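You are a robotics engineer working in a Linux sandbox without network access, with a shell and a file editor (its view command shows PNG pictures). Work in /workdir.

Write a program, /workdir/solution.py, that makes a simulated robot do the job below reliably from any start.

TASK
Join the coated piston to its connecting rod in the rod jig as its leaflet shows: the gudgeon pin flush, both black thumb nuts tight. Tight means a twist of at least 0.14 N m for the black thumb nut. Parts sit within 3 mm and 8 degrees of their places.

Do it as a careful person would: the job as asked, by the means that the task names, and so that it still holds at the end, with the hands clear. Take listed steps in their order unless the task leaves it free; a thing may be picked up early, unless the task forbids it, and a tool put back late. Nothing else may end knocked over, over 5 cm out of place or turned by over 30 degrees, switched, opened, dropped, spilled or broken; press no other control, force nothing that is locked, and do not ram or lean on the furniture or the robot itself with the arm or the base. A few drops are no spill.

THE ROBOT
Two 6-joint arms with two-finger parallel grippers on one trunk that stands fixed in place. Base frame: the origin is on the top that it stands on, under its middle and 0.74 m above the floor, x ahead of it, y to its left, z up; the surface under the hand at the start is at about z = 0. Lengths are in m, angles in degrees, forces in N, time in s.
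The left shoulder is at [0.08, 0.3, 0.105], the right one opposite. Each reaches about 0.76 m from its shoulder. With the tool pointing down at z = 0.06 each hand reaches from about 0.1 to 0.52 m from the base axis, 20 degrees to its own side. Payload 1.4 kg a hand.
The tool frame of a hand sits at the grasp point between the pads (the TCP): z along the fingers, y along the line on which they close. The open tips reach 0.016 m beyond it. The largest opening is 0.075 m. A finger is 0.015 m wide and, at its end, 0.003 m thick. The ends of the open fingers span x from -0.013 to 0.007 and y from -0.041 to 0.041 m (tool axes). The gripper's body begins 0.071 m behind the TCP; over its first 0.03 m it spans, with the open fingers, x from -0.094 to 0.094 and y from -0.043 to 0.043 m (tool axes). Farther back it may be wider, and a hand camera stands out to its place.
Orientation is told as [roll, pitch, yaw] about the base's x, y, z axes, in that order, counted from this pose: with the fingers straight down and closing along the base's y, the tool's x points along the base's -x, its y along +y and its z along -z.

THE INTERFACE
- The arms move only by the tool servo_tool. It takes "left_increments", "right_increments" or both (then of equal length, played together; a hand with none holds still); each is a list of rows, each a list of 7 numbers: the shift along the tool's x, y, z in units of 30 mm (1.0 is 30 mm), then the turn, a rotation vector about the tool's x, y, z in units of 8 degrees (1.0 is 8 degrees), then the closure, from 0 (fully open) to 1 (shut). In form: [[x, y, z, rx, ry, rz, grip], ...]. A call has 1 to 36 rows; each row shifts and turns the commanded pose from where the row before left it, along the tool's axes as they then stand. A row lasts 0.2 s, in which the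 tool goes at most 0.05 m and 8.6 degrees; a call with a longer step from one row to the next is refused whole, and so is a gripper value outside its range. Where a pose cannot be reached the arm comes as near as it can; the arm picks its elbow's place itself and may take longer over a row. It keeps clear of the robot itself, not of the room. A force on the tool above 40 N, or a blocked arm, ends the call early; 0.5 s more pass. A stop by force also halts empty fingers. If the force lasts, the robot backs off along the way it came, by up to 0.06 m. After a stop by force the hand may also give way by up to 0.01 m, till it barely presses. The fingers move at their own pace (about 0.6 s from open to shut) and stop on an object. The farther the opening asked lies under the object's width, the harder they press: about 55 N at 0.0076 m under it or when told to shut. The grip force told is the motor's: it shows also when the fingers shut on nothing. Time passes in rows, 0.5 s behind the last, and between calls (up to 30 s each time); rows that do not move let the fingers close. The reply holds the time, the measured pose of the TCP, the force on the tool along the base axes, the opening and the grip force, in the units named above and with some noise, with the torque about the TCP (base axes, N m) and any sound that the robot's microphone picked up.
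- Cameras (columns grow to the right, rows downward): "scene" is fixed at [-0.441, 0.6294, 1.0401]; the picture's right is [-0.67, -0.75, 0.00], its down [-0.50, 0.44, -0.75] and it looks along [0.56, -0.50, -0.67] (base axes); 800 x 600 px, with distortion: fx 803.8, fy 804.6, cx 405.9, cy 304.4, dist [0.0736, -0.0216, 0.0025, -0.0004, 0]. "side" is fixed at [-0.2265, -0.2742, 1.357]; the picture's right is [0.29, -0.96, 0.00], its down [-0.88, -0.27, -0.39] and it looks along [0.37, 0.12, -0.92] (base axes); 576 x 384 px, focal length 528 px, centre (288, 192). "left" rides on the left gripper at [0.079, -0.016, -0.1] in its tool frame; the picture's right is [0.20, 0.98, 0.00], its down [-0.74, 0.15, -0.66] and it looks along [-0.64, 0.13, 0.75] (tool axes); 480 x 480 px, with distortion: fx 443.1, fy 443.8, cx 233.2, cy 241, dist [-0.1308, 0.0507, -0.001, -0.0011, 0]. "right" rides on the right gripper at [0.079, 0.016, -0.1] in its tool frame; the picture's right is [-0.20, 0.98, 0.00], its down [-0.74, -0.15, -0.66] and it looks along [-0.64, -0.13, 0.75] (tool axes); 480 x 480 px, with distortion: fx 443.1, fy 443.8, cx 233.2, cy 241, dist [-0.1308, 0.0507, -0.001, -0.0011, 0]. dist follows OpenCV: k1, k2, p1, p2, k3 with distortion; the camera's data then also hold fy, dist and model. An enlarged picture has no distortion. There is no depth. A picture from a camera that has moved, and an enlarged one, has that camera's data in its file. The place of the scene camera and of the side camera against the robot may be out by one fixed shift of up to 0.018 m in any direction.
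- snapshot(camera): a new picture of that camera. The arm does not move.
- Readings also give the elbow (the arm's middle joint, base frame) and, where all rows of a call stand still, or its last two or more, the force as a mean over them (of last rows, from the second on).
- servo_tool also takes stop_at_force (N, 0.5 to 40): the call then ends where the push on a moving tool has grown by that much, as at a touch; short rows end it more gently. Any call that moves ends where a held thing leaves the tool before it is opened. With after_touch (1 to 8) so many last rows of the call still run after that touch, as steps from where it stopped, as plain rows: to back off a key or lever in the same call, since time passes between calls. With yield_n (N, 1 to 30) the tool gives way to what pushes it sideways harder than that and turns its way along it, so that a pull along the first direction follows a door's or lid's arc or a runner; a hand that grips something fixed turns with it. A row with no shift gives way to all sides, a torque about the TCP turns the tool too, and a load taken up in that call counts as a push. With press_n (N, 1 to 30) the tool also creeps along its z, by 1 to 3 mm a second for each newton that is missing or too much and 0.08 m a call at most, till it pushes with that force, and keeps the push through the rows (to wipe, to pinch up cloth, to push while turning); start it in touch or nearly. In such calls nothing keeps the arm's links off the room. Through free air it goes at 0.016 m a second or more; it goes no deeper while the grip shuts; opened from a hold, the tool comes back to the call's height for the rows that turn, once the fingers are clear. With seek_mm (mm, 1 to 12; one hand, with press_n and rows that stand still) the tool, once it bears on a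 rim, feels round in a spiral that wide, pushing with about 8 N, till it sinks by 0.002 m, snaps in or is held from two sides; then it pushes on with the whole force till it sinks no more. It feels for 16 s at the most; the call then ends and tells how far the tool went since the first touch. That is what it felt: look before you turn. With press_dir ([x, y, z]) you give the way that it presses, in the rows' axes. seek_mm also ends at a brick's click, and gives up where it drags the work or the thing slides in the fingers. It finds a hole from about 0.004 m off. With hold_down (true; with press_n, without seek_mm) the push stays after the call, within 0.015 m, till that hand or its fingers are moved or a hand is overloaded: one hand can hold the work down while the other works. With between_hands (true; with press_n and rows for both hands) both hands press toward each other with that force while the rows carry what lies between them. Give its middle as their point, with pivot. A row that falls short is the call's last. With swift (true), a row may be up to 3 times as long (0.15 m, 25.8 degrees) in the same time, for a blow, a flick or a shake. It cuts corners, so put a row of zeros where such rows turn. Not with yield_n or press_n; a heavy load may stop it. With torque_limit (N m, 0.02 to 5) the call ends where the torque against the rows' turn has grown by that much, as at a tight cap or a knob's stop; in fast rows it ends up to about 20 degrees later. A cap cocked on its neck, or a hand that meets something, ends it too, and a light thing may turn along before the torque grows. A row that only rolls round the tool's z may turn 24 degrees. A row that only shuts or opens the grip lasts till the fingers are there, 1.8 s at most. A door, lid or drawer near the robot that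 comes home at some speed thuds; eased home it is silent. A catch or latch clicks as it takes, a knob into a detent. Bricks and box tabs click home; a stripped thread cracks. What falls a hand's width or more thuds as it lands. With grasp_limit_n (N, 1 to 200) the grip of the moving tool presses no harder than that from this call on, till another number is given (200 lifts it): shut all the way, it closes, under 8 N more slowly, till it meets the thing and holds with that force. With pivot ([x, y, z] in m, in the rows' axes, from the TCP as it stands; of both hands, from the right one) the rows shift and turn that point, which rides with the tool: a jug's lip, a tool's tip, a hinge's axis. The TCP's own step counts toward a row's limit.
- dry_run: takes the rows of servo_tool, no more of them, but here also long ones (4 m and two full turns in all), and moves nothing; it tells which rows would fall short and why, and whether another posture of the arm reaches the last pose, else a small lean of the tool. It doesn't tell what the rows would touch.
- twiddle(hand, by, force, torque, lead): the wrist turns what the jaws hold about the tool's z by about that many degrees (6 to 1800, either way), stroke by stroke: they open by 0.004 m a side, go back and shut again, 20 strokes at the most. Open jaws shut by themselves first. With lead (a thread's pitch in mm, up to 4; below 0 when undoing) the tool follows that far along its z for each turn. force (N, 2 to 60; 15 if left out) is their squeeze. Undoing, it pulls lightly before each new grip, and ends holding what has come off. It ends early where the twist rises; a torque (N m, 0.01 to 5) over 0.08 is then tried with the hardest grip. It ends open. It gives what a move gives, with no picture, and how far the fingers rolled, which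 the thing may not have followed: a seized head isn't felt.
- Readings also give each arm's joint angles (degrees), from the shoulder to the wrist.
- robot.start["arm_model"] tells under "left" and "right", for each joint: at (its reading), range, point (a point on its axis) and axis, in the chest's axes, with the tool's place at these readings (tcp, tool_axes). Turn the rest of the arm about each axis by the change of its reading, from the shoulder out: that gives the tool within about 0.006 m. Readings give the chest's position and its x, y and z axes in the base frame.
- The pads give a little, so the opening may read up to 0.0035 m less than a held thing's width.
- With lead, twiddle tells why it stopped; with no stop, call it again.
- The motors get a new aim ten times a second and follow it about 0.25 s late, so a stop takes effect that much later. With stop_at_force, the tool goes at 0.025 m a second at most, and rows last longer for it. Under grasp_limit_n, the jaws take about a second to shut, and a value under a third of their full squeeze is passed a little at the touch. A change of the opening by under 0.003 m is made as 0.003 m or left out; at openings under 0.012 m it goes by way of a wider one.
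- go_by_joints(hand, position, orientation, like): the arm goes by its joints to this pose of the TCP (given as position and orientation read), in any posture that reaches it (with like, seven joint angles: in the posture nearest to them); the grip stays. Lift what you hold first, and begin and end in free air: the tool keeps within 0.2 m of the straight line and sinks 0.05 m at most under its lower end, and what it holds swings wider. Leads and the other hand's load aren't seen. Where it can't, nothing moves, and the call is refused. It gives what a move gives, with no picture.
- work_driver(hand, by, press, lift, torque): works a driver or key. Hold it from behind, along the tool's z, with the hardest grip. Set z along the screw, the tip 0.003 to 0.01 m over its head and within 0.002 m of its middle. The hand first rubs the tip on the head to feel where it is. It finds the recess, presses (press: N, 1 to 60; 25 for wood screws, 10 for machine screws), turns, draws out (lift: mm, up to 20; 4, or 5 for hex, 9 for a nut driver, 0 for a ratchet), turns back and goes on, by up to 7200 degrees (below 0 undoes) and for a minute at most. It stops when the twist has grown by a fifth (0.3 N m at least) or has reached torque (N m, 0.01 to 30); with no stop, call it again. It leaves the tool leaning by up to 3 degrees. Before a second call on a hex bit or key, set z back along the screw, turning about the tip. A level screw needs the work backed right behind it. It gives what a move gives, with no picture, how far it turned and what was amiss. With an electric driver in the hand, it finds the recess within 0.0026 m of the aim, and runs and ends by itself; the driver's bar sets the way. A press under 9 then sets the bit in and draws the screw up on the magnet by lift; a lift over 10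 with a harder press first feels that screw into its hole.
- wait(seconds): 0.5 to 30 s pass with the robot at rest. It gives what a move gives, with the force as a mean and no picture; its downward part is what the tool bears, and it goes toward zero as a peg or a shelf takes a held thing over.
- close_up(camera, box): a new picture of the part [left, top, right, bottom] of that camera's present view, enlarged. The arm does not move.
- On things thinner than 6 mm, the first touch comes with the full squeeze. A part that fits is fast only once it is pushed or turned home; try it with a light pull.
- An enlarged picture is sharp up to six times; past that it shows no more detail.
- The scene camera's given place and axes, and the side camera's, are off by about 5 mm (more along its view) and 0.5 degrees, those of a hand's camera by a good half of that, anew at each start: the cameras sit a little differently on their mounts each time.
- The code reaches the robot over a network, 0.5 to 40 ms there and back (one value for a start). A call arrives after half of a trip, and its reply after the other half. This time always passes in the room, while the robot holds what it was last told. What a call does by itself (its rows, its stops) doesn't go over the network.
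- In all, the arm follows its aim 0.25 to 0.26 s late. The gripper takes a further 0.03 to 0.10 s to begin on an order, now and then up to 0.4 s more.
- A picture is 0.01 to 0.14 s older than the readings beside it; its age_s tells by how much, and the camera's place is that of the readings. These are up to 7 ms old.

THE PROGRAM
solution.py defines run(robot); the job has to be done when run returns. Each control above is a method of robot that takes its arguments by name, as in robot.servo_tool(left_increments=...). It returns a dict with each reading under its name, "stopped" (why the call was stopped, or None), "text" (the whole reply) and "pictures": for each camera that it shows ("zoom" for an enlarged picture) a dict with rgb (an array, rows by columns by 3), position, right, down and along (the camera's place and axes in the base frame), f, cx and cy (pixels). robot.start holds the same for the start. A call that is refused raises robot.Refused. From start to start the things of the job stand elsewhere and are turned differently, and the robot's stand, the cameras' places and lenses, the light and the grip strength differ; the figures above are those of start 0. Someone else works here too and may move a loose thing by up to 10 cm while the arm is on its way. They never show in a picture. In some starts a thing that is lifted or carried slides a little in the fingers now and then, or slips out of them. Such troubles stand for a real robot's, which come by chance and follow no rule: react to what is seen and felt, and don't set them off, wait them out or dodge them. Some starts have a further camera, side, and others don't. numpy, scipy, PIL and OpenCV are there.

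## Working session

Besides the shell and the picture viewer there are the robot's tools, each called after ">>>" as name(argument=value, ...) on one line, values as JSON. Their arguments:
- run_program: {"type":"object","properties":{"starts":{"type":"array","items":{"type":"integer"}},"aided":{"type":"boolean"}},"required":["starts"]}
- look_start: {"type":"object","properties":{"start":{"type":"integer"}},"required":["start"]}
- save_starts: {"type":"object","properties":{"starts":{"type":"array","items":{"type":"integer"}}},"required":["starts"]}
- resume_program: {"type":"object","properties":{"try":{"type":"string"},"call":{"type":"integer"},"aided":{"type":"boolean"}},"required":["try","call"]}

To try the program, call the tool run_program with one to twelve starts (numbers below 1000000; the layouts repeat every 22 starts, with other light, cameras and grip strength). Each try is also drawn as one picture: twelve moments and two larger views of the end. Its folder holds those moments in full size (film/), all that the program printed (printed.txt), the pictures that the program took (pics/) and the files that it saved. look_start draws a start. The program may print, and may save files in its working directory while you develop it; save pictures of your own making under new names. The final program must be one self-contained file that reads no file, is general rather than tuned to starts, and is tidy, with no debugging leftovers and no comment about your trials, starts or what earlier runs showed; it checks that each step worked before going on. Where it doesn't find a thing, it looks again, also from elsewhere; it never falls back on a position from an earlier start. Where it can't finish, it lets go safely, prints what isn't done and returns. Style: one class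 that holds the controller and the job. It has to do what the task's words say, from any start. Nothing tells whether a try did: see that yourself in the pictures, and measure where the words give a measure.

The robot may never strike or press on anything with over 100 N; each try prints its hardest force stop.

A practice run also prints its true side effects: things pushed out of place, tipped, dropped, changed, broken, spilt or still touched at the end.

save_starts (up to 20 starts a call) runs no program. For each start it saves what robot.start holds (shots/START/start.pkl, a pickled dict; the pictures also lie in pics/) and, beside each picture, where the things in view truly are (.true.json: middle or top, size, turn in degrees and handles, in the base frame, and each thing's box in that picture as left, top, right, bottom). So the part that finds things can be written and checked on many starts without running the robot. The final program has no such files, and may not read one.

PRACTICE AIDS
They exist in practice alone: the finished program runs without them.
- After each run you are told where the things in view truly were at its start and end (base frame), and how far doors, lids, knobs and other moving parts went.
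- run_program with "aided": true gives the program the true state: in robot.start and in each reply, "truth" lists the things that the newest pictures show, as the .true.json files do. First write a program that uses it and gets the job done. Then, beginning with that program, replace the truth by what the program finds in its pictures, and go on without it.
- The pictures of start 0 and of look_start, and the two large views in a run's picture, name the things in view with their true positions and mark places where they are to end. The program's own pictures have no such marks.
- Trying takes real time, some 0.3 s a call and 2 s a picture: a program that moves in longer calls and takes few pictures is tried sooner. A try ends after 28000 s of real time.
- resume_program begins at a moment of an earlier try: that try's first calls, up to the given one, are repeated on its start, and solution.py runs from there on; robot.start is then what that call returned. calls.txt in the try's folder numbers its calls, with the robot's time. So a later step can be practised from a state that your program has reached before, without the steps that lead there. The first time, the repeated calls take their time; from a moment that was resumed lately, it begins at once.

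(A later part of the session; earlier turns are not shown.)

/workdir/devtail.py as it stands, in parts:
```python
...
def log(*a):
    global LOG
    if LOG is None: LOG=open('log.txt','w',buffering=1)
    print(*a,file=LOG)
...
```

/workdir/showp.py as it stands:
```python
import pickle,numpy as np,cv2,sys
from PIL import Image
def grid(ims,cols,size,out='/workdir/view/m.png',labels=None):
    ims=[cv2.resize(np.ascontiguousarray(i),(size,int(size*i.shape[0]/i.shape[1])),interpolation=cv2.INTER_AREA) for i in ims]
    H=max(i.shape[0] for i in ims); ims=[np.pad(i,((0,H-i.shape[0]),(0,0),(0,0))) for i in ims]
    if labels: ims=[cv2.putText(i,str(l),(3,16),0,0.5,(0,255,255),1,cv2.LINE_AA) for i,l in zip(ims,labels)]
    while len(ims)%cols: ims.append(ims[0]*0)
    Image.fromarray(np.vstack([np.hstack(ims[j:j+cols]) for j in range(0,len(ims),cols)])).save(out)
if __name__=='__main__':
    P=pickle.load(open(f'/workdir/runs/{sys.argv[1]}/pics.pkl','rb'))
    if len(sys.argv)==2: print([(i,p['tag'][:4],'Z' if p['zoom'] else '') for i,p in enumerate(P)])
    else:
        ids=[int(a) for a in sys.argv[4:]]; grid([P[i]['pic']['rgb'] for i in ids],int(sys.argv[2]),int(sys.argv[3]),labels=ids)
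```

```bash
cd /workdir && sed -n 127,250p runs/027_start15/log.txt | cut -c1-150; sed -n 695,724p runs/027_start15/log.txt | cut -c1-150
```

```text
PICK rod RELAY right 17.8 at [375.51  13.18   7.86] tilts [10, 10] tcp [ 0.   10.14 28.21] z [ 0.   -0.98  0.17] x [ 0.   -0.17 -0.98] way None cpu 66
  grip right 32.3 -> 33.6 0.1
  #101 r   rod 60/479 4.4
  settle True 1 2.5 -> [ 0.22  0.46  1.87 | 0.17 -0.18  0.05] F [4.9, 3.9, 1.5]
  #102 r   rod 61/444 1.5
  settle True 7 3.4 -> [-0.29 -0.49  0.37 | 0.04 -0.49  0.02] F [-3.0, -4.8, -1.0]
  #103 r   rod 60/445 1.0
  settle True 2 0.9 -> [ 0.05 -0.08  0.51 | 0.28 -0.18 -0.10] F [2.0, 0.6, 0.3]
  grip right 0.0 -> 20.7 49.9
  #104 r   rod 63/361 0.8
  #105 r   rod 63/356 0.1
  settle False 8 4.7 -> [-0.39 -0.61 -2.69 |-1.07  0.56 -0.13] F [1.7, 2.8, -2.7]
  grip right 28.3 -> 28.6 0.0
  #106 r   rod 60/465 0.4
PICK rod rod left 19.2 at [127.82  -2.64  11.1 ] tilts [4, 85] tcp [ 0.    8.53 88.73] z [ 0.   -1.   -0.09] x [ 0.    0.09 -1.  ] way [0. 0. 1.] cpu 
  grip left 71.0 -> 71.1 0.0
  #107 l   rod 53/408 3.9
  settle True 0 1.8 -> [-0.24 -1.00  1.52 |-0.37 -0.15  0.01] F [-1.0, 0.8, -1.1]
  #108 l   rod 54/508 1.1
  settle True 3 1.9 -> [-0.65  0.12 -0.09 | 0.03 -0.28 -0.20] F [-0.6, -0.5, -0.1]
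  #109 l   rod 55/578 1.6
  settle True 4 1.9 -> [-0.08  0.11  0.22 | 0.14 -0.47  0.01] F [1.5, 1.1, -0.3]
  grip left 0.0 -> 60.2 49.9
  #110 l   rod 54/561 0.5
  #111 l [-3.93  1.55 45.77 | 1.14  0.67 -0.50]  rod 63/578 0.7
 watcher True az 169 el 25 d 249
  #112 l [-3.51  0.80 47.00 | 1.01  0.47 -0.48]  rod 64/579 0.0
  #113 r [-6.11  1.78 42.42 | 1.62  0.81 -1.29]  jig 57/388 2.4 pis 55/97 0.6 rod 61/301 5.0
  settle True 7 6.5 -> [ 0.15  0.30 -0.15 | 0.03  0.65  0.15] F [1.4, -2.2, -1.9]
  #114 l [ 0.66 -0.68 44.03 |-0.20 -0.76 -0.07]  rod 64/578 0.0
  #115 r [-1.14 -0.84 43.00 | 0.03 -0.34 -0.35]  jig 57/410 0.1 pis 58/106 0.4 rod 63/296 1.5
  #116 l [ 1.47  2.19 37.12 |-0.41 -0.31  0.28]  rod 64/580 0.0
  #117 r [ 2.11  3.24 36.33 |-0.33 -0.21  0.27]  jig 58/452 0.0 pis 58/146 3.9 rod 61/312 1.6
  settle True 1 3.9 -> [ 0.74 -0.71 -0.09 | 0.28  0.32 -0.38] F [0.4, 0.8, -1.6]
  #118 l [-0.53  0.63 36.67 |-0.31 -0.37  0.44]  rod 64/578 0.0
  #119 r [-1.76 -0.15 36.21 |-0.27 -0.37  0.21]  jig 58/451 0.0 pis 62/148 0.3 rod 62/286 1.4
  #120 l [ 1.76  0.28 35.05 |-0.54 -0.58  0.21]  rod 65/582 0.0
  #121 r [ 2.28  0.92 34.73 |-0.50 -0.52  0.24]  jig 57/449 0.0 pis 59/144 0.3 rod 61/294 0.9
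  #122 l [-1.36 -0.30 29.28 |-0.02 -0.10 -0.10]  jig 68/113 3.4 rod 65/584 0.0
  #123 r [-1.28 -0.71 29.39 |-0.05 -0.04 -0.17]  jig 58/471 0.1 pis 61/154 0.3 rod 59/287 0.4
 watcher True az -149 el 57 d 256
  #124 l [-1.16 -1.13 29.80 |-0.10 -0.14 -0.25]  jig 67/107 0.5 rod 63/578 0.2
  #125 r [-1.49 -1.07 29.93 |-0.53 -0.17  0.04]  jig 65/409 4.9 cup 59/33 3.9 pis 55/177 0.3 rod 50/448 1.1
 thread piston 22.700000000000003
  settle True 3 4.4 -> [ 0.16  0.05  0.59 |-0.03 -0.25 -0.65] F [-0.5, 1.6, -2.1]
  #126 l [-0.37 -0.10 25.25 | 0.06  0.21  0.56]  jig 71/164 0.8 rod 64/563 0.3
  #127 r [-0.55  0.07 25.20 |-0.04  0.28  0.64]  jig 66/427 0.3 cup 60/36 0.7 pis 53/180 0.3 rod 52/436 0.4
  settle False 16 1.2 -> [-0.16 -0.16  0.79 |-0.22  0.26 -0.40] F [-3.6, 2.3, -0.5]
  #128 l [-0.46 -0.10 23.12 | 0.28 -0.26  0.29]  jig 72/186 1.1 rod 64/570 0.1
  #129 r [-0.39 -0.29 23.13 | 0.20 -0.27  0.41]  jig 66/425 0.2 cup 63/38 1.0 pis 53/178 0.1 rod 50/434 0.2
  settle True 3 1.2 -> [ 0.72  0.09  0.31 |-0.28  0.33 -0.54] F [0.2, 0.1, -1.2]
  #130 l [ 0.03  0.18 24.23 | 0.27 -0.36  0.58]  jig 73/172 0.6 rod 64/569 0.0
  #131 r [ 0.04  0.18 24.21 | 0.29 -0.37  0.63]  jig 65/427 0.0 cup 59/37 0.4 pis 54/173 0.4 rod 50/439 0.1
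  settle True 1 3.9 -> [-0.91  0.10  0.14 |-0.40  0.28 -0.66] F [0.1, 0.8, -2.3]
  #132 l [ 0.41 -0.22 19.99 | 0.42 -0.25  0.54]  jig 73/260 0.8 rod 64/565 0.1
  #133 r [ 0.50 -0.34 20.04 | 0.36 -0.24  0.60]  jig 64/435 0.0 cup 59/38 0.4 pis 52/174 0.3 rod 51/424 0.3
 through
 watcher True az -148 el 23 d 221
  #134 l [ 1.41 -1.73 20.36 | 0.39 -0.01  0.90]  jig 73/245 0.3 rod 65/571 0.3
  #135 r [ 1.25 -1.27 20.37 | 0.37  0.02  0.84]  jig 61/553 1.2 cup 69/67 0.7 pis 57/280 1.9 rod 56/381 0.8
  settle True 4 4.4 -> [ 0.43  0.18  0.82 |-0.63  0.46 -0.70] F [-2.6, 3.6, -3.4]
  #136 l [ 0.65  0.30 15.51 | 0.55 -0.51  0.98]  jig 73/360 1.5 rod 65/582 0.3
  #137 r [ 0.62  0.50 15.51 | 0.53 -0.41  0.94]  jig 62/586 0.1 cup 71/68 0.8 pis 57/282 2.2 rod 57/351 0.3
 watcher True az -145 el 29 d 243
  #138 l [ 0.67  0.09 16.14 | 0.49 -0.48  0.95]  jig 73/352 0.1 rod 65/572 0.0
  #139 r [ 0.68  0.13 16.16 | 0.45 -0.44  0.87]  jig 62/592 0.6 cup 70/71 1.1 pis 55/296 1.3 rod 54/398 0.7
 thread jig 10.3
  settle False 8 4.1 -> [-0.18 -0.15 -1.24 |-0.65  0.24 -0.78] F [-1.8, 2.3, -1.5]
  #140 l [-0.12  0.06 13.54 | 0.69 -0.27  0.77]  jig 75/384 0.3 rod 65/576 0.0
  #141 r [-0.14  0.16 13.51 | 0.72 -0.22  0.70]  jig 61/585 0.1 cup 71/75 1.0 pis 56/290 0.3 rod 53/386 0.1
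  settle True 2 1.8 -> [ 0.04  0.08 -0.35 |-0.56  0.27 -0.23] F [-1.9, 0.5, -1.7]
  #142 l [ 0.17  0.35 11.94 | 0.51 -0.31  0.19]  jig 74/406 0.7 rod 65/568 0.1
  #143 r [ 0.17  0.38 11.96 | 0.46 -0.26  0.21]  jig 62/579 0.0 cup 69/79 0.2 pis 55/306 0.3 rod 53/401 0.1
  settle True 6 4.1 -> [ 0.26 -0.01  0.53 |-0.76  0.00  0.08] F [-1.4, 1.4, -1.7]
  #144 l [ 0.20  0.55  7.41 | 0.90  0.00  0.04]  jig 75/432 0.8 rod 62/556 0.2
  #145 r [ 0.20  0.61  7.47 | 0.84  0.06 -0.06]  jig 62/577 0.0 cup 73/61 1.4 pis 57/303 0.9 rod 53/383 0.1
 through
 watcher True az 165 el 59 d 311
  #146 l [ 0.00  0.50  8.21 | 0.64  0.13 -0.03]  jig 76/429 0.3 rod 63/556 0.0
  #147 r [-0.13  0.35  8.48 | 0.81  0.07 -0.24]  jig 62/447 0.9 cup 66/53 4.2 pis 57/200 2.2 rod 47/229 1.5
 watcher True az -162 el 58 d 261
  #148 l [-0.14  0.22  8.51 | 0.73  0.06 -0.34]  jig 72/433 0.1 rod 62/558 0.2
  #149 r [-0.13 -0.05  8.53 | 0.59  0.11 -0.27]  jig 63/459 3.5 pis 48/98 1.5 rod 53/352 0.3
 thread piston 3.3
  settle True 8 3.7 -> [-0.00  0.17 -0.39 |-0.61 -0.30  0.55] F [-0.9, 2.3, -2.4]
  #150 l [-0.25 -0.03  4.88 | 0.79  0.21 -0.62]  jig 73/458 0.7 rod 63/539 0.4
  #151 r [-0.20  0.08  4.97 | 0.64  0.26 -0.43]  jig 62/480 0.1 pis 53/98 0.4 rod 52/338 0.2
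  settle False 6 4.1 -> [ 1.19  1.25 -2.66 |-0.42 -0.32  0.84] F [0.8, -0.9, -1.4]
  #152 l [-0.11  0.51  3.72 | 1.13  0.20 -0.83]  jig 73/468 1.1 rod 63/535 0.8
  #153 r [-0.03  0.30  3.69 | 1.28  0.32 -0.85]  jig 59/488 0.1 pis 48/92 1.3 rod 54/323 0.7
  settle False 8 2.7 -> [ 1.16 -0.23  0.81 |-1.17 -0.25  0.79] F [0.8, -0.9, -0.9]
  #154 l [ 0.04  0.43  3.75 | 1.30  0.27 -0.91]  jig 72/471 1.2 rod 64/531 0.2
  #155 r [ 0.09  0.32  3.77 | 1.40  0.35 -0.94]  jig 60/491 0.1 pis 53/92 0.8 rod 54/327 0.2
  settle False 8 2.6 -> [ 1.51 -0.09 -1.36 |-1.24 -0.26  0.80] F [-0.6, 0.4, -1.2]
  #156 l [ 0.28  0.17  6.53 | 1.26  0.19 -0.94]  jig 75/445 0.7 rod 64/541 0.1
  #157 r [ 0.27  0.07  6.55 | 1.24  0.23 -1.09]  jig 61/482 0.0 pis 52/88 0.2 rod 53/346 0.2
  settle False 8 2.8 -> [ 1.38  0.31 -0.24 |-0.91  0.07  0.44] F [-2.2, 1.0, -1.7]
  #158 l [ 0.68  0.44  4.96 | 0.95 -0.08 -0.42]  jig 74/466 1.3 rod 64/538 0.1
  #159 r [ 0.59  0.22  5.02 | 0.78 -0.08 -0.63]  jig 62/482 0.4 pis 52/92 0.4 rod 55/325 0.3
  settle False 8 1.8 -> [ 1.91  0.15  0.02 |-0.86  0.00  0.56] F [-1.7, 1.6, -1.7]
  #160 l [ 0.57  0.44  4.74 | 0.89 -0.05 -0.53]  jig 74/469 0.2 rod 64/536 0.0
  #161 r [ 0.53  0.33  4.76 | 0.82 -0.03 -1.19]  jig 62/476 0.0 pis 50/88 0.5 rod 54/333 0.1
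  settle False 8 1.9 -> [ 1.89  0.16 -0.08 |-0.76 -0.13  1.20] F [0.0, -0.4, -0.7]
  #162 l [ 0.42  0.42  4.57 | 0.79  0.07 -1.13]  jig 74/469 0.4 rod 64/534 0.0
  #163 r [ 0.52  0.30  4.59 | 0.80  0.11 -1.31]  jig 62/487 0.0 pis 52/89 0.4 rod 52/327 0.1
  settle False 8 1.9 -> [ 1.68  0.14  0.02 |-1.02 -0.22  0.83] F [-0.1, -0.8, -2.0]
  #164 l [ 0.38  0.17  4.91 | 0.83  0.21 -0.89]  jig 74/463 0.4 rod 63/543 0.2
  #165 r [ 0.38 -0.06  4.90 | 0.74  0.21 -1.11]  jig 61/480 0.0 pis 55/89 0.5 rod 53/325 0.1
  settle False 8 2.1 -> [ 1.79  0.28 -0.19 |-0.77 -0.26  0.92] F [0.7, -1.9, -0.7]
  #166 l [ 0.27 -0.17  4.88 | 0.60  0.27 -0.84]  jig 73/463 0.4 rod 63/540 0.3
  #167 r [ 0.31 -0.23  4.91 | 0.53  0.28 -1.11]  jig 59/481 0.0 pis 50/92 0.3 rod 55/324 0.1
  settle False 8 2.2 -> [ 1.72  0.78  0.20 |-0.70 -0.21  1.01] F [-3.2, 3.6, -1.9]
  #168 l [ 0.32 -0.28  4.86 | 0.64  0.25 -0.90]  jig 74/461 0.4 rod 64/546 0.1
  #169 r [ 0.33 -0.25  4.88 | 0.56  0.27 -1.19]  jig 61/485 0.0 pis 46/94 0.3 rod 53/324 0.1
  settle False 8 2.2 -> [ 2.00  0.47  0.28 |-0.70 -0.28  1.07] F [-1.3, 0.5, -1.1]
  #170 l [ 0.38  0.04  4.29 | 0.69  0.19 -0.97]  jig 73/469 0.3 rod 64/537 0.0
  #171 r [ 0.55 -0.10  4.29 | 0.56  0.20 -0.90]  jig 59/483 0.1 pis 49/94 0.3 rod 54/319 0.2
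  settle False 8 2.0 -> [ 2.14  0.04  0.08 |-0.73 -0.24  0.77] F [2.3, -3.7, -1.0]
  #172 l [ 0.57 -0.13  4.54 | 0.48  0.17 -0.70]  jig 73/463 0.5 rod 63/537 0.3
  #173 r [ 0.55 -0.32  4.61 | 0.37  0.18 -1.03]  jig 62/482 0.4 pis 48/92 0.8 rod 54/324 0.3
  settle False 8 2.0 -> [ 1.82  0.33  0.13 |-0.54 -0.27  1.03] F [-2.1, 1.6, -1.9]
  #174 l [ 0.41 -0.35  4.56 | 0.03  0.26 -0.96]  jig 74/459 0.4 rod 62/538 0.5
  #175 r [ 0.51 -0.43  4.64 |-0.15  0.26 -1.44]  jig 62/480 0.0 pis 50/94 0.9 rod 54/325 0.3
  settle False 8 2.1 -> [ 1.93  0.42  0.32 | 0.01 -0.35  1.33] F [0.2, -1.0, -2.0]
  settle False 1 6.9 -> [ 5.86 -0.21 -3.01 |-1.82 -4.60  2.15] F [-10.6, 9.3, -6.6]
  #472 l [-3.53  0.00  7.84 | 1.34  4.58 -2.19]  jig 63/298 0.7 rod 64/527 0.5
  #473 r [-3.49 -0.28  7.80 | 1.36  4.59 -2.09]  jig 63/495 0.0 pis 50/79 0.3 rod 49/328 0.1
  settle False 1 7.1 -> [ 5.90 -0.40 -3.93 |-1.88 -4.18  2.77] F [-9.8, 11.0, -4.5]
  #474 l [-3.42  0.33  8.36 | 1.41  4.45 -2.58]  jig 63/299 1.1 rod 63/524 0.4
  #475 r [-3.63  0.04  8.40 | 1.21  4.43 -2.73]  jig 62/496 0.0 pis 49/79 0.7 rod 48/340 0.5
  settle False 1 7.5 -> [ 5.63 -1.10 -3.62 |-1.70 -4.04  3.41] F [-9.1, 9.2, -5.2]
  #476 l [-3.05  1.02  8.89 | 1.06  3.83 -3.63]  jig 63/296 0.6 rod 63/526 0.8
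  #477 r [-3.20  0.14  8.67 | 1.05  3.82 -3.44]  jig 62/489 0.0 pis 48/80 0.5 rod 48/341 0.9
  settle False 1 7.2 -> [ 5.15 -0.63 -4.15 |-1.48 -3.50  3.92] F [-8.5, 9.6, -6.0]
  #478 l [-2.95  0.74  8.84 | 0.97  3.52 -4.09]  jig 63/296 0.8 rod 63/529 0.5
  #479 r [-2.86  0.06  8.77 | 0.83  3.51 -3.94]  jig 62/486 0.0 pis 47/86 1.6 rod 49/346 0.2
TROUBLE the rod did not go in
REGROUP rod
  #480 l   jig 67/348 5.5 rod 62/546 1.5
  settle False 8 6.6 -> [-1.99  2.47 -1.25 |-0.42 -0.04  0.49] F [0.6, -0.5, -1.2]
  grip left 67.0 -> 66.9 0.0
  #481 l   jig 63/275 5.2 !rod* 26/433 22.9
TROUBLE in regroup 2, in empty_hands
    self.lay_down(hand)
    ~~~~~~~~~~~~~^^^^^^
  File "solution.py", line 1834, in lay_down
    return self.put_down(hand, poses[np.argmax(ratings)])
           ~~~~~~~~~~~~~^^^^^^^^^^^^^^^^^^^^^^^^^^^^^^^^^
  File "solution.py", line 1823, in put_down
    raise Trouble('the %s did not stay where it was put' % part.kind)
<run_path>.Trouble: the rod did not stay where it was put

REGROUP rod
regrouped; missing ['rod']
```

```bash
cd /workdir && python off.py 027 4 400 15:152,153,480,481,482,483,484,485 && echo ok
```

```text
ok
```

View /workdir/view/m.png

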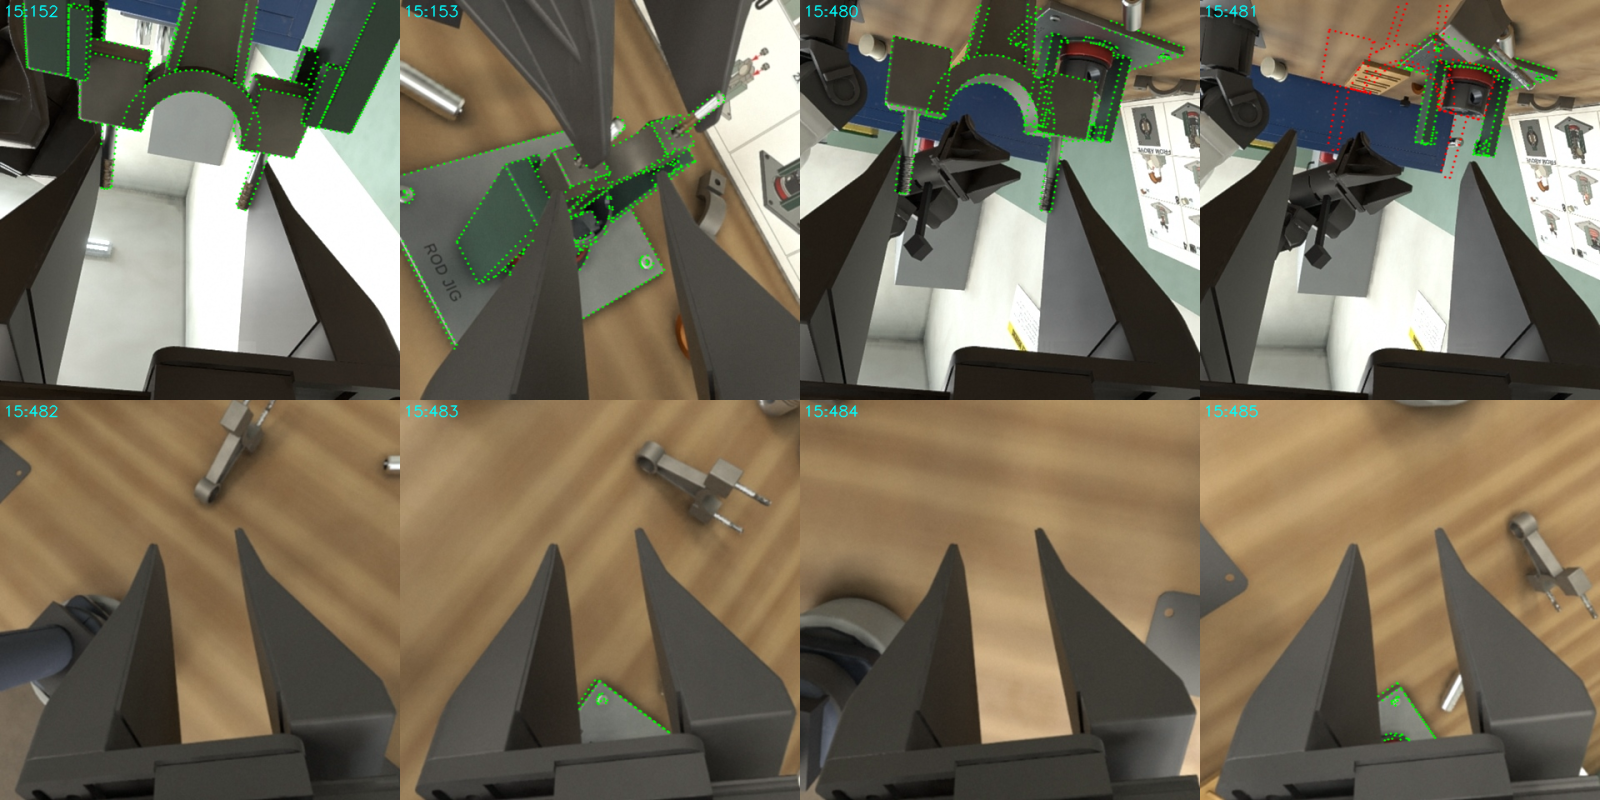

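View /workdir/runs/027_start15/film/11_2322s.png

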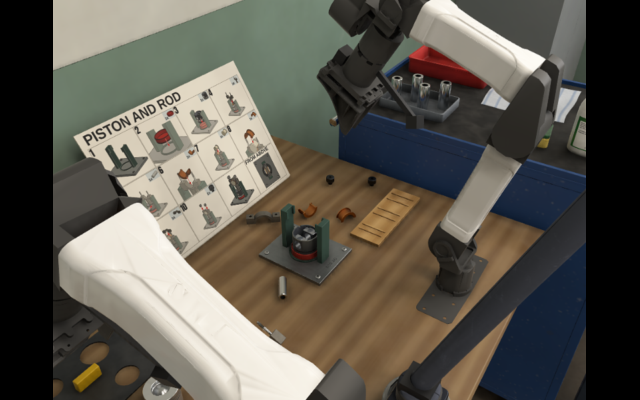

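```bash
cd /workdir && cat > t70.py <<'E'
import re,glob,sys
key=sys.argv[1]; N=int(sys.argv[2]) if len(sys.argv)>2 else 8
for f in sorted(glob.glob('runs/02[6-9]_start*/log.txt')+glob.glob('runs/03*_start*/log.txt')):
    L=open(f).read().split('\n')
    for i,l in enumerate(L):
        if l.startswith(' thread '+key):
            out=[]; last=None
            for m in L[i+1:]:
                if m.startswith(' through') or m.startswith('TROUBLE'): break
                g=re.match(r'  #\d+ . (\[.*?\])',m)
                if g: last=g.group(1)
                elif last: out.append(last); last=None
            if last: out.append(last)
            print(f[5:-8],len(out),m[:12])
            if len(out)>3:
                for o in out[:N]: print('     ',o)
E
python t70.py "piston 3.3" 7
```

```text
026_start1 2  through
026_start3 2  through
026_start4 3  through
026_start5 27  through
      [-0.52  0.26  5.19 | 0.93  0.58  0.59]
      [-0.15  0.06  3.39 | 1.31  0.50  0.36]
      [-0.21  0.19  3.48 | 1.38  0.47  0.41]
      [ 0.51 -0.45  3.71 | 0.19 -0.09  0.90]
      [ 0.44 -0.29  3.74 | 0.23 -0.07  0.91]
      [ 0.47 -0.33  3.31 | 0.17 -0.21  0.95]
      [ 0.35 -0.40  3.52 | 0.12 -0.12  0.74]
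026_start6 2  through
026_start7 3  through
027_start0 4  through
      [-0.18  0.55  5.63 | 0.58  0.20  0.42]
      [-0.18  0.54  3.89 | 0.68  0.27  0.58]
      [ 0.09 -0.03  4.89 | 0.18 -0.42  0.73]
      [-0.43  0.73  0.56 | 0.91 -0.01  0.12]
027_start10 4  through
      [-0.48  0.32  5.96 | 1.60  0.59 -0.03]
      [-0.67  0.39  5.39 | 1.20  0.06  0.26]
      [-0.62  0.07  4.16 | 0.97 -0.04 -0.31]
      [ 0.47  0.29  1.08 | 1.12  0.22  0.30]
027_start11 2  through
027_start12 25  through
      [-0.21  0.13  4.22 | 0.12  0.37 -0.17]
      [ 0.69  0.22  3.49 | 0.64  0.18  0.14]
      [ 0.59  0.08  3.74 | 0.95  0.23  0.12]
      [ 0.68  0.27  4.26 | 0.84  0.08 -0.14]
      [ 0.42 -0.06  5.07 | 0.62  0.26 -0.39]
      [ 0.55 -0.05  5.01 | 0.54  0.17 -0.20]
      [ 0.24 -0.15  5.21 | 0.55  0.14 -0.23]
027_start13 2  through
027_start14 9  through
      [ 0.55  0.44  4.88 | 0.83  0.53 -0.44]
      [ 0.93  0.34  4.75 | 0.58  0.27 -0.91]
      [ 1.11  0.28  3.53 | 1.10  0.26 -1.31]
      [ 0.76  0.39  3.71 | 1.22  0.28 -1.21]
      [ 0.72  0.29  4.08 | 1.12  0.23 -0.92]
      [ 1.19 -0.34  5.35 | 0.24 -0.82 -0.20]
      [ 1.65 -0.20  5.30 | 0.26 -0.66  0.23]
027_start15 165 TROUBLE the 
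      [-0.20  0.08  4.97 | 0.64  0.26 -0.43]
      [-0.03  0.30  3.69 | 1.28  0.32 -0.85]
      [ 0.09  0.32  3.77 | 1.40  0.35 -0.94]
      [ 0.27  0.07  6.55 | 1.24  0.23 -1.09]
      [ 0.59  0.22  5.02 | 0.78 -0.08 -0.63]
      [ 0.53  0.33  4.76 | 0.82 -0.03 -1.19]
      [ 0.52  0.30  4.59 | 0.80  0.11 -1.31]
027_start2 4  through
      [ 1.27  0.39  8.49 | 1.93 -0.45 -1.62]
      [ 0.42  0.10  6.50 | 0.85 -0.37 -2.15]
      [ 0.52  0.24  5.07 | 0.55  0.38 -2.16]
      [ 0.31  0.15  0.91 | 0.70  0.53 -2.36]
027_start8 41  through
      [-1.14  0.49  5.33 | 0.77  0.82  0.54]
      [-0.92  0.10  4.69 | 0.70  0.61  0.54]
      [-0.55  0.34  3.56 | 1.07  0.43  0.42]
      [-0.74 -0.16  3.70 | 0.23  0.51  0.26]
      [-1.06  0.00  3.68 | 0.29  0.51  0.45]
      [-0.68 -0.10  4.21 | 0.00  0.43  0.50]
      [-0.71 -0.23  4.19 |-0.05  0.49  0.65]
027_start9 16  through
      [ 1.47 -0.47  7.92 |-0.07 -0.43 -0.60]
      [ 1.57 -0.46  7.18 |-0.39 -0.68 -0.36]
      [ 1.63 -0.51  7.21 |-0.46 -0.81 -0.51]
      [ 1.72 -0.46  7.36 |-0.50 -0.84 -0.27]
      [ 1.80 -0.35  7.27 |-0.47 -0.86 -0.33]
      [ 2.53  1.79  7.05 | 1.41 -1.81 -1.02]
      [ 1.34  0.07  8.30 | 1.29 -1.24 -0.70]
```

```bash
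cd /workdir && cat > t70.py <<'E'
import re,glob,sys
key=sys.argv[1]; c=float(sys.argv[2])
for f in sorted(glob.glob('runs/02[4-9]_start*/log.txt')+glob.glob('runs/03*_start*/log.txt')):
    L=open(f).read().split('\n')
    for i,l in enumerate(L):
        if l.startswith(' thread '+key):
            out=[]; last=None
            for m in L[i+1:]:
                if m.startswith(' through') or m.startswith('TROUBLE'): break
                g=re.match(r'  #\d+ . \[(.*?)\]',m)
                if g: last=[float(x) for x in re.findall(r'-?\d+\.\d+',g.group(1))]
                elif last: out.append(last); last=None
            if last: out.append(last)
            st=' '.join('(%.1f %.2f %.1f|%.1f %.1f)'%(o[0],o[1],o[2],o[3],o[5]) for o in out if c-.3<o[2]<c+.5)
            p=out[-2] if len(out)>1 else [0]*6; o=out[-1]
            print(f[5:-8],len(out),m[:8],'pass %.1f %.2f %.1f|%.1f %.1f -> %.1f %.2f %.1f|%.1f %.1f'%(p[0],p[1],p[2],p[3],p[5],o[0],o[1],o[2],o[3],o[5]),'\n      stalls',st[:260]) if st else print(f[5:-8],len(out),m[:8],'pass %.1f %.2f %.1f|%.1f %.1f -> %.1f %.2f %.1f|%.1f %.1f'%(p[0],p[1],p[2],p[3],p[5],o[0],o[1],o[2],o[3],o[5]))
E
python t70.py "piston 3.3" 3.4
```

```text
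026_start1 2  through pass 0.4 0.03 4.9|0.6 -0.4 -> -0.0 0.36 0.4|1.0 -0.4
026_start3 2  through pass -0.3 0.07 4.8|0.7 -0.1 -> -0.0 0.13 0.8|0.8 -0.1
026_start4 3  through pass 0.5 -0.29 5.1|0.4 -1.8 -> 0.3 -0.19 0.5|0.6 -2.0
026_start5 27  through pass 0.8 0.58 4.4|-0.1 1.0 -> 0.8 0.58 1.3|0.2 0.7 
      stalls (-0.1 0.06 3.4|1.3 0.4) (-0.2 0.19 3.5|1.4 0.4) (0.5 -0.45 3.7|0.2 0.9) (0.4 -0.29 3.7|0.2 0.9) (0.5 -0.33 3.3|0.2 0.9) (0.3 -0.40 3.5|0.1 0.7) (0.4 -0.41 3.4|0.1 0.7) (0.5 -0.10 3.4|0.3 0.8) (0.2 -0.33 3.7|0.0 1.0) (0.4 -0.14 3.7|-0.3 0.7) (0.8 -0.04 3.6|-0.3
026_start6 2  through pass 0.1 -0.29 4.9|0.6 -0.1 -> -0.3 0.19 0.3|1.0 -0.1
026_start7 3  through pass 0.7 0.01 5.4|0.7 -1.2 -> 0.9 -0.08 1.0|1.0 -1.7 
      stalls (0.0 0.05 3.5|0.7 -0.4)
027_start0 4  through pass 0.1 -0.03 4.9|0.2 0.7 -> -0.4 0.73 0.6|0.9 0.1 
      stalls (-0.2 0.54 3.9|0.7 0.6)
027_start10 4  through pass -0.6 0.07 4.2|1.0 -0.3 -> 0.5 0.29 1.1|1.1 0.3
027_start11 2  through pass 0.2 0.07 4.4|0.5 -2.3 -> 0.6 -0.13 1.0|0.6 -2.7
027_start12 25  through pass 0.6 0.28 4.7|0.5 0.5 -> 0.2 0.31 0.6|0.8 0.0 
      stalls (0.7 0.22 3.5|0.6 0.1) (0.6 0.08 3.7|0.9 0.1) (1.0 -0.07 3.3|0.4 0.2)
027_start13 2  through pass 0.0 -0.10 4.5|0.3 -0.0 -> 0.2 -0.16 2.0|0.4 0.1
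027_start14 9  through pass 0.9 -0.25 4.9|0.2 -0.3 -> 1.0 0.18 1.9|0.6 -0.2 
      stalls (1.1 0.28 3.5|1.1 -1.3) (0.8 0.39 3.7|1.2 -1.2)
027_start15 165 TROUBLE  pass -3.2 0.14 8.7|1.1 -3.4 -> -2.9 0.06 8.8|0.8 -3.9 
      stalls (-0.0 0.30 3.7|1.3 -0.8) (0.1 0.32 3.8|1.4 -0.9) (1.1 -0.34 3.2|-0.9 -1.8) (1.1 -0.38 3.4|-1.0 -1.9)
027_start2 4  through pass 0.5 0.24 5.1|0.6 -2.2 -> 0.3 0.15 0.9|0.7 -2.4
027_start8 41  through pass 0.7 0.30 4.8|-0.3 0.6 -> 1.5 -0.06 1.7|-0.1 0.5 
      stalls (-0.6 0.34 3.6|1.1 0.4) (-0.7 -0.16 3.7|0.2 0.3) (-1.1 0.00 3.7|0.3 0.5) (-0.6 -0.04 3.7|0.1 0.5) (-0.7 0.04 3.6|0.2 1.0) (-0.4 -0.02 3.4|0.2 0.6) (-0.5 0.04 3.4|0.2 0.9) (-0.3 0.13 3.8|-0.4 0.6) (-0.8 -0.06 3.3|-1.4 0.6) (0.2 -0.37 3.6|-1.6 0.8) (0.0 0.08 3.8
027_start9 16  through pass 0.5 -0.08 4.8|0.6 -0.3 -> 0.3 0.09 0.8|0.7 -0.6
```

```bash
cd /workdir && ls -d runs/02[345]_* && for f in runs/025_*/log.txt runs/024_*/log.txt; do echo $f; awk '/thread jig 10/{p=1} p&&/grip .* -> /{exit} p' $f | grep -v " l \[\|watcher" | cut -c1-105 | tail -n 7 ; done 2>/dev/null | head -90
```

```text
runs/023_start0
runs/024_start0
runs/024_start1
runs/024_start3
runs/024_start4
runs/024_start5
runs/024_start6
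runs/025_start0
runs/025_start1
runs/025_start3
runs/025_start4
runs/025_start5
runs/025_start6
runs/025_start7
runs/025_start9
runs/025_start0/log.txt
runs/025_start1/log.txt
runs/025_start3/log.txt
runs/025_start4/log.txt
runs/025_start5/log.txt
runs/025_start6/log.txt
runs/025_start7/log.txt
runs/025_start9/log.txt
runs/024_start0/log.txt
runs/024_start1/log.txt
runs/024_start3/log.txt
runs/024_start4/log.txt
runs/024_start5/log.txt
runs/024_start6/log.txt
```

```bash
cd /workdir && for f in runs/025_*/log.txt; do echo $f; awk '/thread jig/{n++} n>=2&&/ through/{p=1} p&&/grip .* -> /{exit} p' $f | grep -v " l \[\|watcher\|settle" | cut -c1-95 | tail -n 7 ; done 2>/dev/null | head -70; grep -n "thread" runs/025_start0/log.txt | head -5
```

```text
runs/025_start0/log.txt
 through
  SHOVE [ 0.    0.65  0.51  1.79 -0.18  0.01] left [ 0.42  0.40  3.74 |-0.42 -0.25  0.24] F [-0
  #183 r [-0.01  0.18 -0.82 |-0.04  0.25 -0.20]  jig 56/720 0.0 cup 72/58 0.1 pis 50/364 1.5 ro
runs/025_start1/log.txt
runs/025_start3/log.txt
 through
  #153 r [ 0.26 -0.13  4.25 | 0.37  0.63 -0.35]  jig 63/557 0.0 cup 70/69 0.1 pis 60/257 0.3 ro
  #155 r [ 0.21 -0.16  2.41 | 0.58  0.37 -0.66]  jig 63/557 0.2 cup 70/69 0.2 pis 62/258 0.2 ro
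runs/025_start4/log.txt
runs/025_start5/log.txt
 through
  #126 r [-0.10  0.36  2.17 |-0.37 -0.71  0.31]  jig 64/605 0.0 cup 72/57 0.3 pis 61/271 1.6 ro
runs/025_start6/log.txt
 through
  #150 r [-0.22 -0.31  2.70 |-0.13  0.56 -0.86]  jig 58/572 0.1 cup 69/27 1.8 pis 61/211 0.5 ro
runs/025_start7/log.txt
runs/025_start9/log.txt
72: thread jig 3.0
122: thread cup 11.6
196: thread piston 23.2
216: thread jig 9.6
```

```bash
cd /workdir && grep -n "PICK\|TROUBLE\|REGROUP\|STEP\|PUSH" runs/027_start14/log.txt | cut -c1-170 | head -40; awk '/PICK cup cup/{n++} n==1' runs/027_start14/log.txt | grep -v " l \[" | head -60 | cut -c1-120
```

```text
13:TROUBLE no way was found to take the cup
14:REGROUP cup
16:TROUBLE no way was found to take the cup
17:REGROUP cup
19:TROUBLE no way was found to take the cup
20:REGROUP cup
22:PICK cup cup right 16.4 at [ 474.64 -121.02    0.07] tilts [15, 15] tcp [-4.87  1.31 19.24] z [ 0.25 -0.07 -0.97] x [-0.93  0.25 -0.26] way [0. 0. 1.] cpu 1200
153:TROUBLE the cup was lost from sight
154:REGROUP cup
161:PICK cup cup right 16.0 at [ 473.73 -123.13    0.08] tilts [14, 15] tcp [-5.56  0.   21.17] z [ 0.26  0.   -0.97] x [-0.97  0.   -0.26] way [0. 0. 1.] cpu 1231
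208:STEP cup True t 699.0 
211:PICK piston piston right 17.5 at [272.56 168.01   0.23] tilts [30, 30] tcp [-4.75  0.   43.82] z [ 0.5   0.   -0.87] x [-0.87  0.   -0.5 ] way [0. 0. 1.] cpu 1242
256:STEP piston True t 807.5 
260:PICK rod RELAY left 18.4 at [410.92  55.22   8.02] tilts [0, 0] tcp [ 0.  10.3 27. ] z [ 0. -1.  0.] x [ 0. -0. -1.] way None cpu 1262
274:PICK rod rod left 18.1 at [115.36  20.26   7.78] tilts [4, 84] tcp [ 0.   10.52 88.91] z [ 0.   -1.   -0.09] x [ 0.    0.09 -1.  ] way [0. 0. 1.] cpu 1264
372:STEP rod True t 1042.6 
377:PICK pin gudgeon pin right 16.1 at [ 277.77 -178.09   10.73] tilts [23, 48] tcp [ -4.77 -25.75   5.68] z [ 0.56  0.5  -0.66] x [ 0.32 -0.87 -0.38] way [-0. -1. -0.] c
437:TROUBLE the pin could not be pushed flush
438:REGROUP gudgeon pin
454:TROUBLE the pin could not be pushed flush
455:REGROUP gudgeon pin
463:TROUBLE the pin could not be pushed flush
464:REGROUP gudgeon pin
472:TROUBLE the pin could not be pushed flush
473:REGROUP gudgeon pin
481:TROUBLE the pin could not be pushed flush
482:REGROUP gudgeon pin
490:TROUBLE the pin could not be pushed flush
491:STEP gudgeon pin False t 1368.5 
PICK cup cup right 16.4 at [ 474.64 -121.02    0.07] tilts [15, 15] tcp [-4.87  1.31 19.24] z [ 0.25 -0.07 -0.97] x [-0.
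  grip right 68.0 -> 68.0 0.0
  #28 r   cup 69/512 2.6
  settle True 2 3.3 -> [-1.13 -0.98 -0.51 |-0.15  0.15 -0.36] F [0.4, 0.9, -0.5]
  #29 r   cup 71/495 1.2
  settle True 10 4.1 -> [-0.26 -0.13 -0.12 |-0.21 -0.12  0.03] F [-2.9, -0.9, -0.7]
  #30 r   cup 70/480 0.5
  settle True 0 0.6 -> [-0.24 -0.45  0.06 |-0.28 -0.07 -0.28] F [-2.9, -0.9, -0.7]
  grip right 0.0 -> 57.3 7.9
  #31 r   cup 73/478 1.0
  #32 r [-1.48  1.11 99.93 | 0.06  0.27  0.18]  jig 70/512 2.0 cup 71/476 0.1
 watcher True az 68 el 19 d 289
  #33 r [-1.41  1.31 100.28 | 0.10  0.26  0.13]  jig 70/514 0.1 cup 71/470 0.0
  #35 r [ 0.09 -0.21 71.53 | 0.20  0.16 -0.30]  jig 67/738 1.1 cup 69/432 0.0
  #37 r [ 0.31  0.39 41.31 | 0.13 -0.11 -0.36]  jig 64/966 0.9 cup 67/285 1.2
  #39 r [-0.30 -0.02 17.77 | 0.38  0.13 -0.25]  jig 65/865 0.9 cup 66/266 0.2
  #41 r [-0.23 -0.24  9.89 | 0.13  0.26 -0.21]  jig 66/807 0.3 cup 67/269 0.1
 watcher True az 79 el 13 d 260
  #43 r [-0.09  0.03  9.94 | 0.05  0.24 -0.11]  jig 66/812 0.0 cup 66/269 0.0
 thread jig 2.7
  settle True 1 4.0 -> [ 0.45  0.18 -0.03 | 0.18 -0.23  0.33] F [-1.6, -2.6, -1.1]
  #45 r [-0.56 -0.11  6.05 |-0.19  0.26 -0.32]  jig 68/787 0.3 cup 68/266 0.1
  settle True 9 1.9 -> [-0.21 -0.17 -0.29 | 0.11 -0.30  2.07] F [-0.5, 1.0, -0.5]
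  #47 r [-0.12  0.62  4.43 | 0.00  0.62 -1.93]  jig 67/777 0.6 cup 68/283 0.3
  settle True 3 1.3 -> [-0.08 -0.17 -0.32 | 0.11 -0.49  1.77] F [-1.5, -0.3, -0.3]
  #49 r [-0.06  0.33  4.53 |-0.04  0.56 -1.71]  jig 67/781 0.2 cup 68/274 0.1
  settle False 6 4.5 -> [-0.09 -0.78 -1.54 | 0.27 -0.38  3.26] F [0.2, 0.1, 0.0]
  #51 r   jig 67/775 0.9 cup 67/292 0.4
  #52 l   jig 63/819 0.2 cup 65/169 0.3
  settle True 8 2.7 -> [-0.03  0.15  0.28 | 0.18 -0.56  1.68] F [-0.9, -1.6, -2.2]
  #53 r [-0.07 -0.08  3.66 |-0.22  0.56 -1.65]  jig 67/766 0.2 cup 67/277 0.2
  settle False 6 3.3 -> [-0.77  0.30 -1.67 | 0.20 -0.35  2.77] F [0.7, 0.9, 1.7]
  #55 r [ 0.45  0.38  2.35 |-0.05  0.61 -2.65]  jig 67/767 0.9 cup 69/290 0.2
  settle True 4 2.3 -> [-0.15  0.08 -0.23 | 0.11 -0.41  1.98] F [0.9, -0.1, -0.8]
  #57 r [ 0.31 -0.60  4.21 |-0.16  0.44 -2.04]  jig 67/784 0.6 cup 68/278 0.0
  settle True 4 1.5 -> [-0.04  0.02 -0.03 | 0.16 -0.71  2.19] F [1.3, -0.1, -0.1]
  #59 r [-0.06  0.10  4.23 |-0.07  0.73 -2.24]  jig 68/777 0.1 cup 67/283 0.1
  settle False 6 4.1 -> [-0.54 -0.19 -2.67 |-0.04 -0.45  3.25] F [-1.0, -1.0, 1.0]
  #61 r [ 0.59  0.11  3.07 |-0.06  0.01 -3.10]  jig 66/778 0.1 cup 67/292 0.3
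  settle True 2 2.1 -> [-0.22  0.02  0.30 | 0.00  0.04  2.24] F [0.5, 0.9, 0.4]
  #63 r [ 0.21  0.08  3.89 |-0.03 -0.03 -2.23]  jig 68/778 0.1 cup 66/281 0.2
  settle False 6 3.8 -> [-0.51 -0.18 -2.92 | 0.18 -0.01  3.99] F [-1.5, -0.8, -0.3]
  #65 r [ 0.70  0.08  3.01 |-0.16  0.01 -4.00]  jig 67/780 0.2 cup 66/295 0.2
  settle True 7 2.5 -> [-0.14 -0.16 -0.58 | 0.05  0.01  1.59] F [-0.6, -0.3, -0.4]
  #67 r [-0.13  0.25  4.81 |-0.01  0.03 -1.61]  jig 67/779 0.3 cup 66/276 0.0
  settle False 1 4.4 -> [-0.02  0.41 -1.83 | 0.30 -0.41  2.69] F [-1.5, -0.5, -0.1]
  #69 r [ 0.10 -0.18  2.41 |-0.35  0.30 -2.49]  jig 67/768 0.4 cup 68/280 0.3
  settle True 4 2.4 -> [ 0.18 -0.07  0.19 | 0.15 -0.10  3.05] F [0.4, 0.5, -2.0]
  #71 r [ 0.50  0.45  3.80 |-0.16  0.14 -3.08]  jig 66/780 0.3 cup 68/289 0.2
  settle False 6 3.8 -> [-0.25  0.85 -2.17 | 0.27 -0.44  3.61] F [0.0, 0.1, 0.2]
  #73 r [ 0.49  0.40  2.49 |-0.37  0.11 -3.43]  jig 68/769 0.9 cup 66/293 0.3
  settle False 16 2.9 -> [ 0.23 -0.39 -0.33 | 0.25 -0.14  2.11] F [-0.4, -0.4, -0.6]
  #75 r [-0.09 -1.66  4.62 |-0.25  0.09 -2.38]  jig 68/777 1.6 cup 67/264 0.1
  settle False 16 2.0 -> [-0.33  0.43 -0.35 | 0.29 -0.38  1.52] F [0.6, 0.3, -0.8]
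  #77 r [-0.97  0.07  4.42 |-0.29  0.45 -1.32]  jig 67/779 1.2 cup 66/267 0.1
  settle True 5 1.3 -> [ 0.06 -0.12 -0.07 | 0.58 -0.34  1.94] F [-1.1, -1.2, -2.4]
  #79 r [-0.31 -0.71  4.27 |-0.60  0.28 -1.95]  jig 68/773 0.4 cup 68/266 0.1
  settle False 6 4.2 -> [-1.40 -0.48 -1.98 | 0.40  0.01  2.93] F [-0.1, 0.4, -0.7]
  #81 r [ 0.75  0.11  2.40 |-0.37 -0.04 -2.84]  jig 68/762 0.4 cup 67/280 0.3
  settle True 12 2.7 -> [ 0.12 -0.15 -0.26 | 0.56 -0.16  1.89] F [0.0, 0.1, -1.4]
```

```bash
cd /workdir && for s in 8 11 13 12; do echo == $s; grep -B9 "held up" runs/027_start$s/log.txt | grep -v "^  grip" | cut -c1-135; done; grep -n -B3 -A3 "no way" runs/027_start9/log.txt | cut -c1-200
```

```text
== 8
CHECKPOINT rod call 776 t 955.6 cpu 122
PICK pin gudgeon pin right 17.1 at [ 262.26 -157.39   10.95] tilts [9, 30] tcp [-5.15 18.    8.92] z [ 0.5   0.   -0.87] x [ 0. -1. -0.
  #243 r   jig 65/205 5.3 pin 60/236 8.2
  settle True 1 3.9 -> [ 1.05  0.48  0.36 |-0.04 -0.28 -0.16] F [-4.7, -0.9, -1.1]
  #244 r   jig 65/161 2.0 pin 60/232 2.5
  settle False 10 3.9 -> [ 1.45  1.17 -2.49 | 0.81 -1.29 -0.29] F [-0.1, -0.2, 0.5]
  #245 r   jig 68/148 1.0 pin 68/233 4.6
  settle False 1 4.4 -> [ 1.76  0.11 -3.80 | 0.42 -0.83  0.56] F [-0.5, 0.6, 0.1]
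TROUBLE the hand was held up on its way to the pin
== 11
CHECKPOINT piston call 195 t 305.5 cpu 52
PICK rod rod left 12.9 at [358.24  53.33   7.83] tilts [5, 95] tcp [ 0.    8.01 87.29] z [ 0.   -1.    0.09] x [ 0.   -0.09 -1.  ] way 
  #86 l   rod 56/295 2.0
  settle True 0 1.1 -> [ 0.56 -0.80  0.57 |-0.18  0.03 -0.12] F [-5.6, 4.8, -3.0]
  #87 l   rod 56/506 0.7
  settle False 1 11.7 -> [ 1.68 -0.04 -7.60 |-0.32  0.40  0.08] F [-7.4, 4.9, 0.0]
  #88 l   rod 57/544 0.8
  settle False 1 8.5 -> [ 1.52  0.74 -8.33 |-0.23  0.60  0.07] F [0.6, -2.2, 2.1]
TROUBLE the hand was held up on its way to the rod
--
regrouped; missing []
PICK rod rod left 9.7 at [358.49  53.45   7.73] tilts [5, 95] tcp [ 0.   10.   87.11] z [ 0.   -1.    0.09] x [ 0.   -0.09 -1.  ] way [
  #91 l   rod 57/378 1.2
  settle True 8 5.2 -> [ 0.23 -1.16  0.11 |-0.01 -0.81  0.08] F [-1.3, 0.4, -1.8]
  #92 l   rod 58/490 0.5
  settle True 12 4.5 -> [-0.17  0.29 -0.17 | 0.70 -0.10 -0.28] F [-6.2, 3.9, -1.8]
  #93 l   rod 58/569 0.6
  settle False 14 0.8 -> [-5.52  4.77 -9.76 | 1.28  1.23  0.26] F [-1.1, 2.3, -0.1]
TROUBLE the hand was held up on its way to the rod
== 13
CHECKPOINT piston call 192 t 313.4 cpu 50
PICK rod rod left 10.9 at [364.64  86.88   7.85] tilts [5, 94] tcp [ 0.   11.49 86.98] z [ 0.   -1.    0.09] x [ 0.   -0.09 -1.  ] way 
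  #86 l   rod 56/346 2.0
  settle True 0 1.9 -> [ 0.07 -1.16 -1.43 |-0.07  0.31 -0.31] F [-2.5, 1.7, -1.1]
  #87 l   rod 55/487 1.1
  settle False 1 10.0 -> [-0.22  0.78 -7.71 | 0.22  0.52 -0.03] F [-6.0, 2.9, 0.6]
  #88 l   rod 54/533 1.0
  settle False 1 8.6 -> [-0.40  0.99 -8.64 | 0.24  0.65  0.03] F [-4.4, 1.8, 2.5]
TROUBLE the hand was held up on its way to the rod
--
regrouped; missing []
PICK rod rod left 6.4 at [361.26  91.66   7.9 ] tilts [5, 94] tcp [ 0.   12.99 86.85] z [ 0.   -1.    0.09] x [ 0.   -0.09 -1.  ] way [
  #91 l   rod 57/412 6.4
  settle True 3 6.4 -> [-1.07  0.03 -0.07 | 0.49 -0.14  0.11] F [-1.5, 0.5, -1.2]
  #92 l   rod 55/486 1.4
  settle False 6 4.9 -> [ 0.45  0.89 -4.52 | 0.11 -0.47  0.37] F [-5.4, 2.6, 0.3]
  #93 l   rod 55/541 1.3
  settle False 1 5.6 -> [ 1.23  2.74 -5.41 | 0.17 -0.54  0.50] F [0.2, -1.0, 2.5]
TROUBLE the hand was held up on its way to the rod
== 12
  #35 r   jig 57/93 0.9 cup 70/533 3.3
  settle True 1 1.9 -> [-0.11 -0.05 -1.54 |-0.61  0.18  0.08] F [-0.2, -2.5, -0.5]
  #36 r   jig 63/100 0.6 cup 72/502 0.6
  STOPPED right None ['right hand out of reach, approached as far as the arm can']
  STOPPED right None ['right hand out of reach, approached as far as the arm can']
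  settle False 2 12.6 -> [ 0.29 -0.93 -7.90 | 0.22  0.10 -0.27] F [0.2, 0.9, 2.0]
  #37 r   jig 60/84 0.4 cup 71/493 0.4
  STOPPED right None ['right hand out of reach, approached as far as the arm can']
  settle False 2 8.2 -> [ 0.20 -0.53 -4.09 | 0.01  0.02 -0.24] F [-1.1, 3.1, 2.1]
TROUBLE the hand was held up on its way to the cup
271-     piston      [ 0.38  0.67  0.01 |-0.07 -0.33  0.83]
272-     rod         [ 0.57  0.89  0.05 | 0.36 -0.05  0.19]
273-CHECKPOINT rod call 598 t 896.6 cpu 119
274:TROUBLE no way was found to take the gudgeon pin
275-REGROUP gudgeon pin
276-  ident pin False #239 score 0.69 shown 0.69 colour 0.44 around 0.00 [ 142.38 -381.21   12.45]
277-  ident pin False #243 score 0.28 shown 0.95 colour 0.89 around 0.44 [521.31 -94.77   9.21]
```

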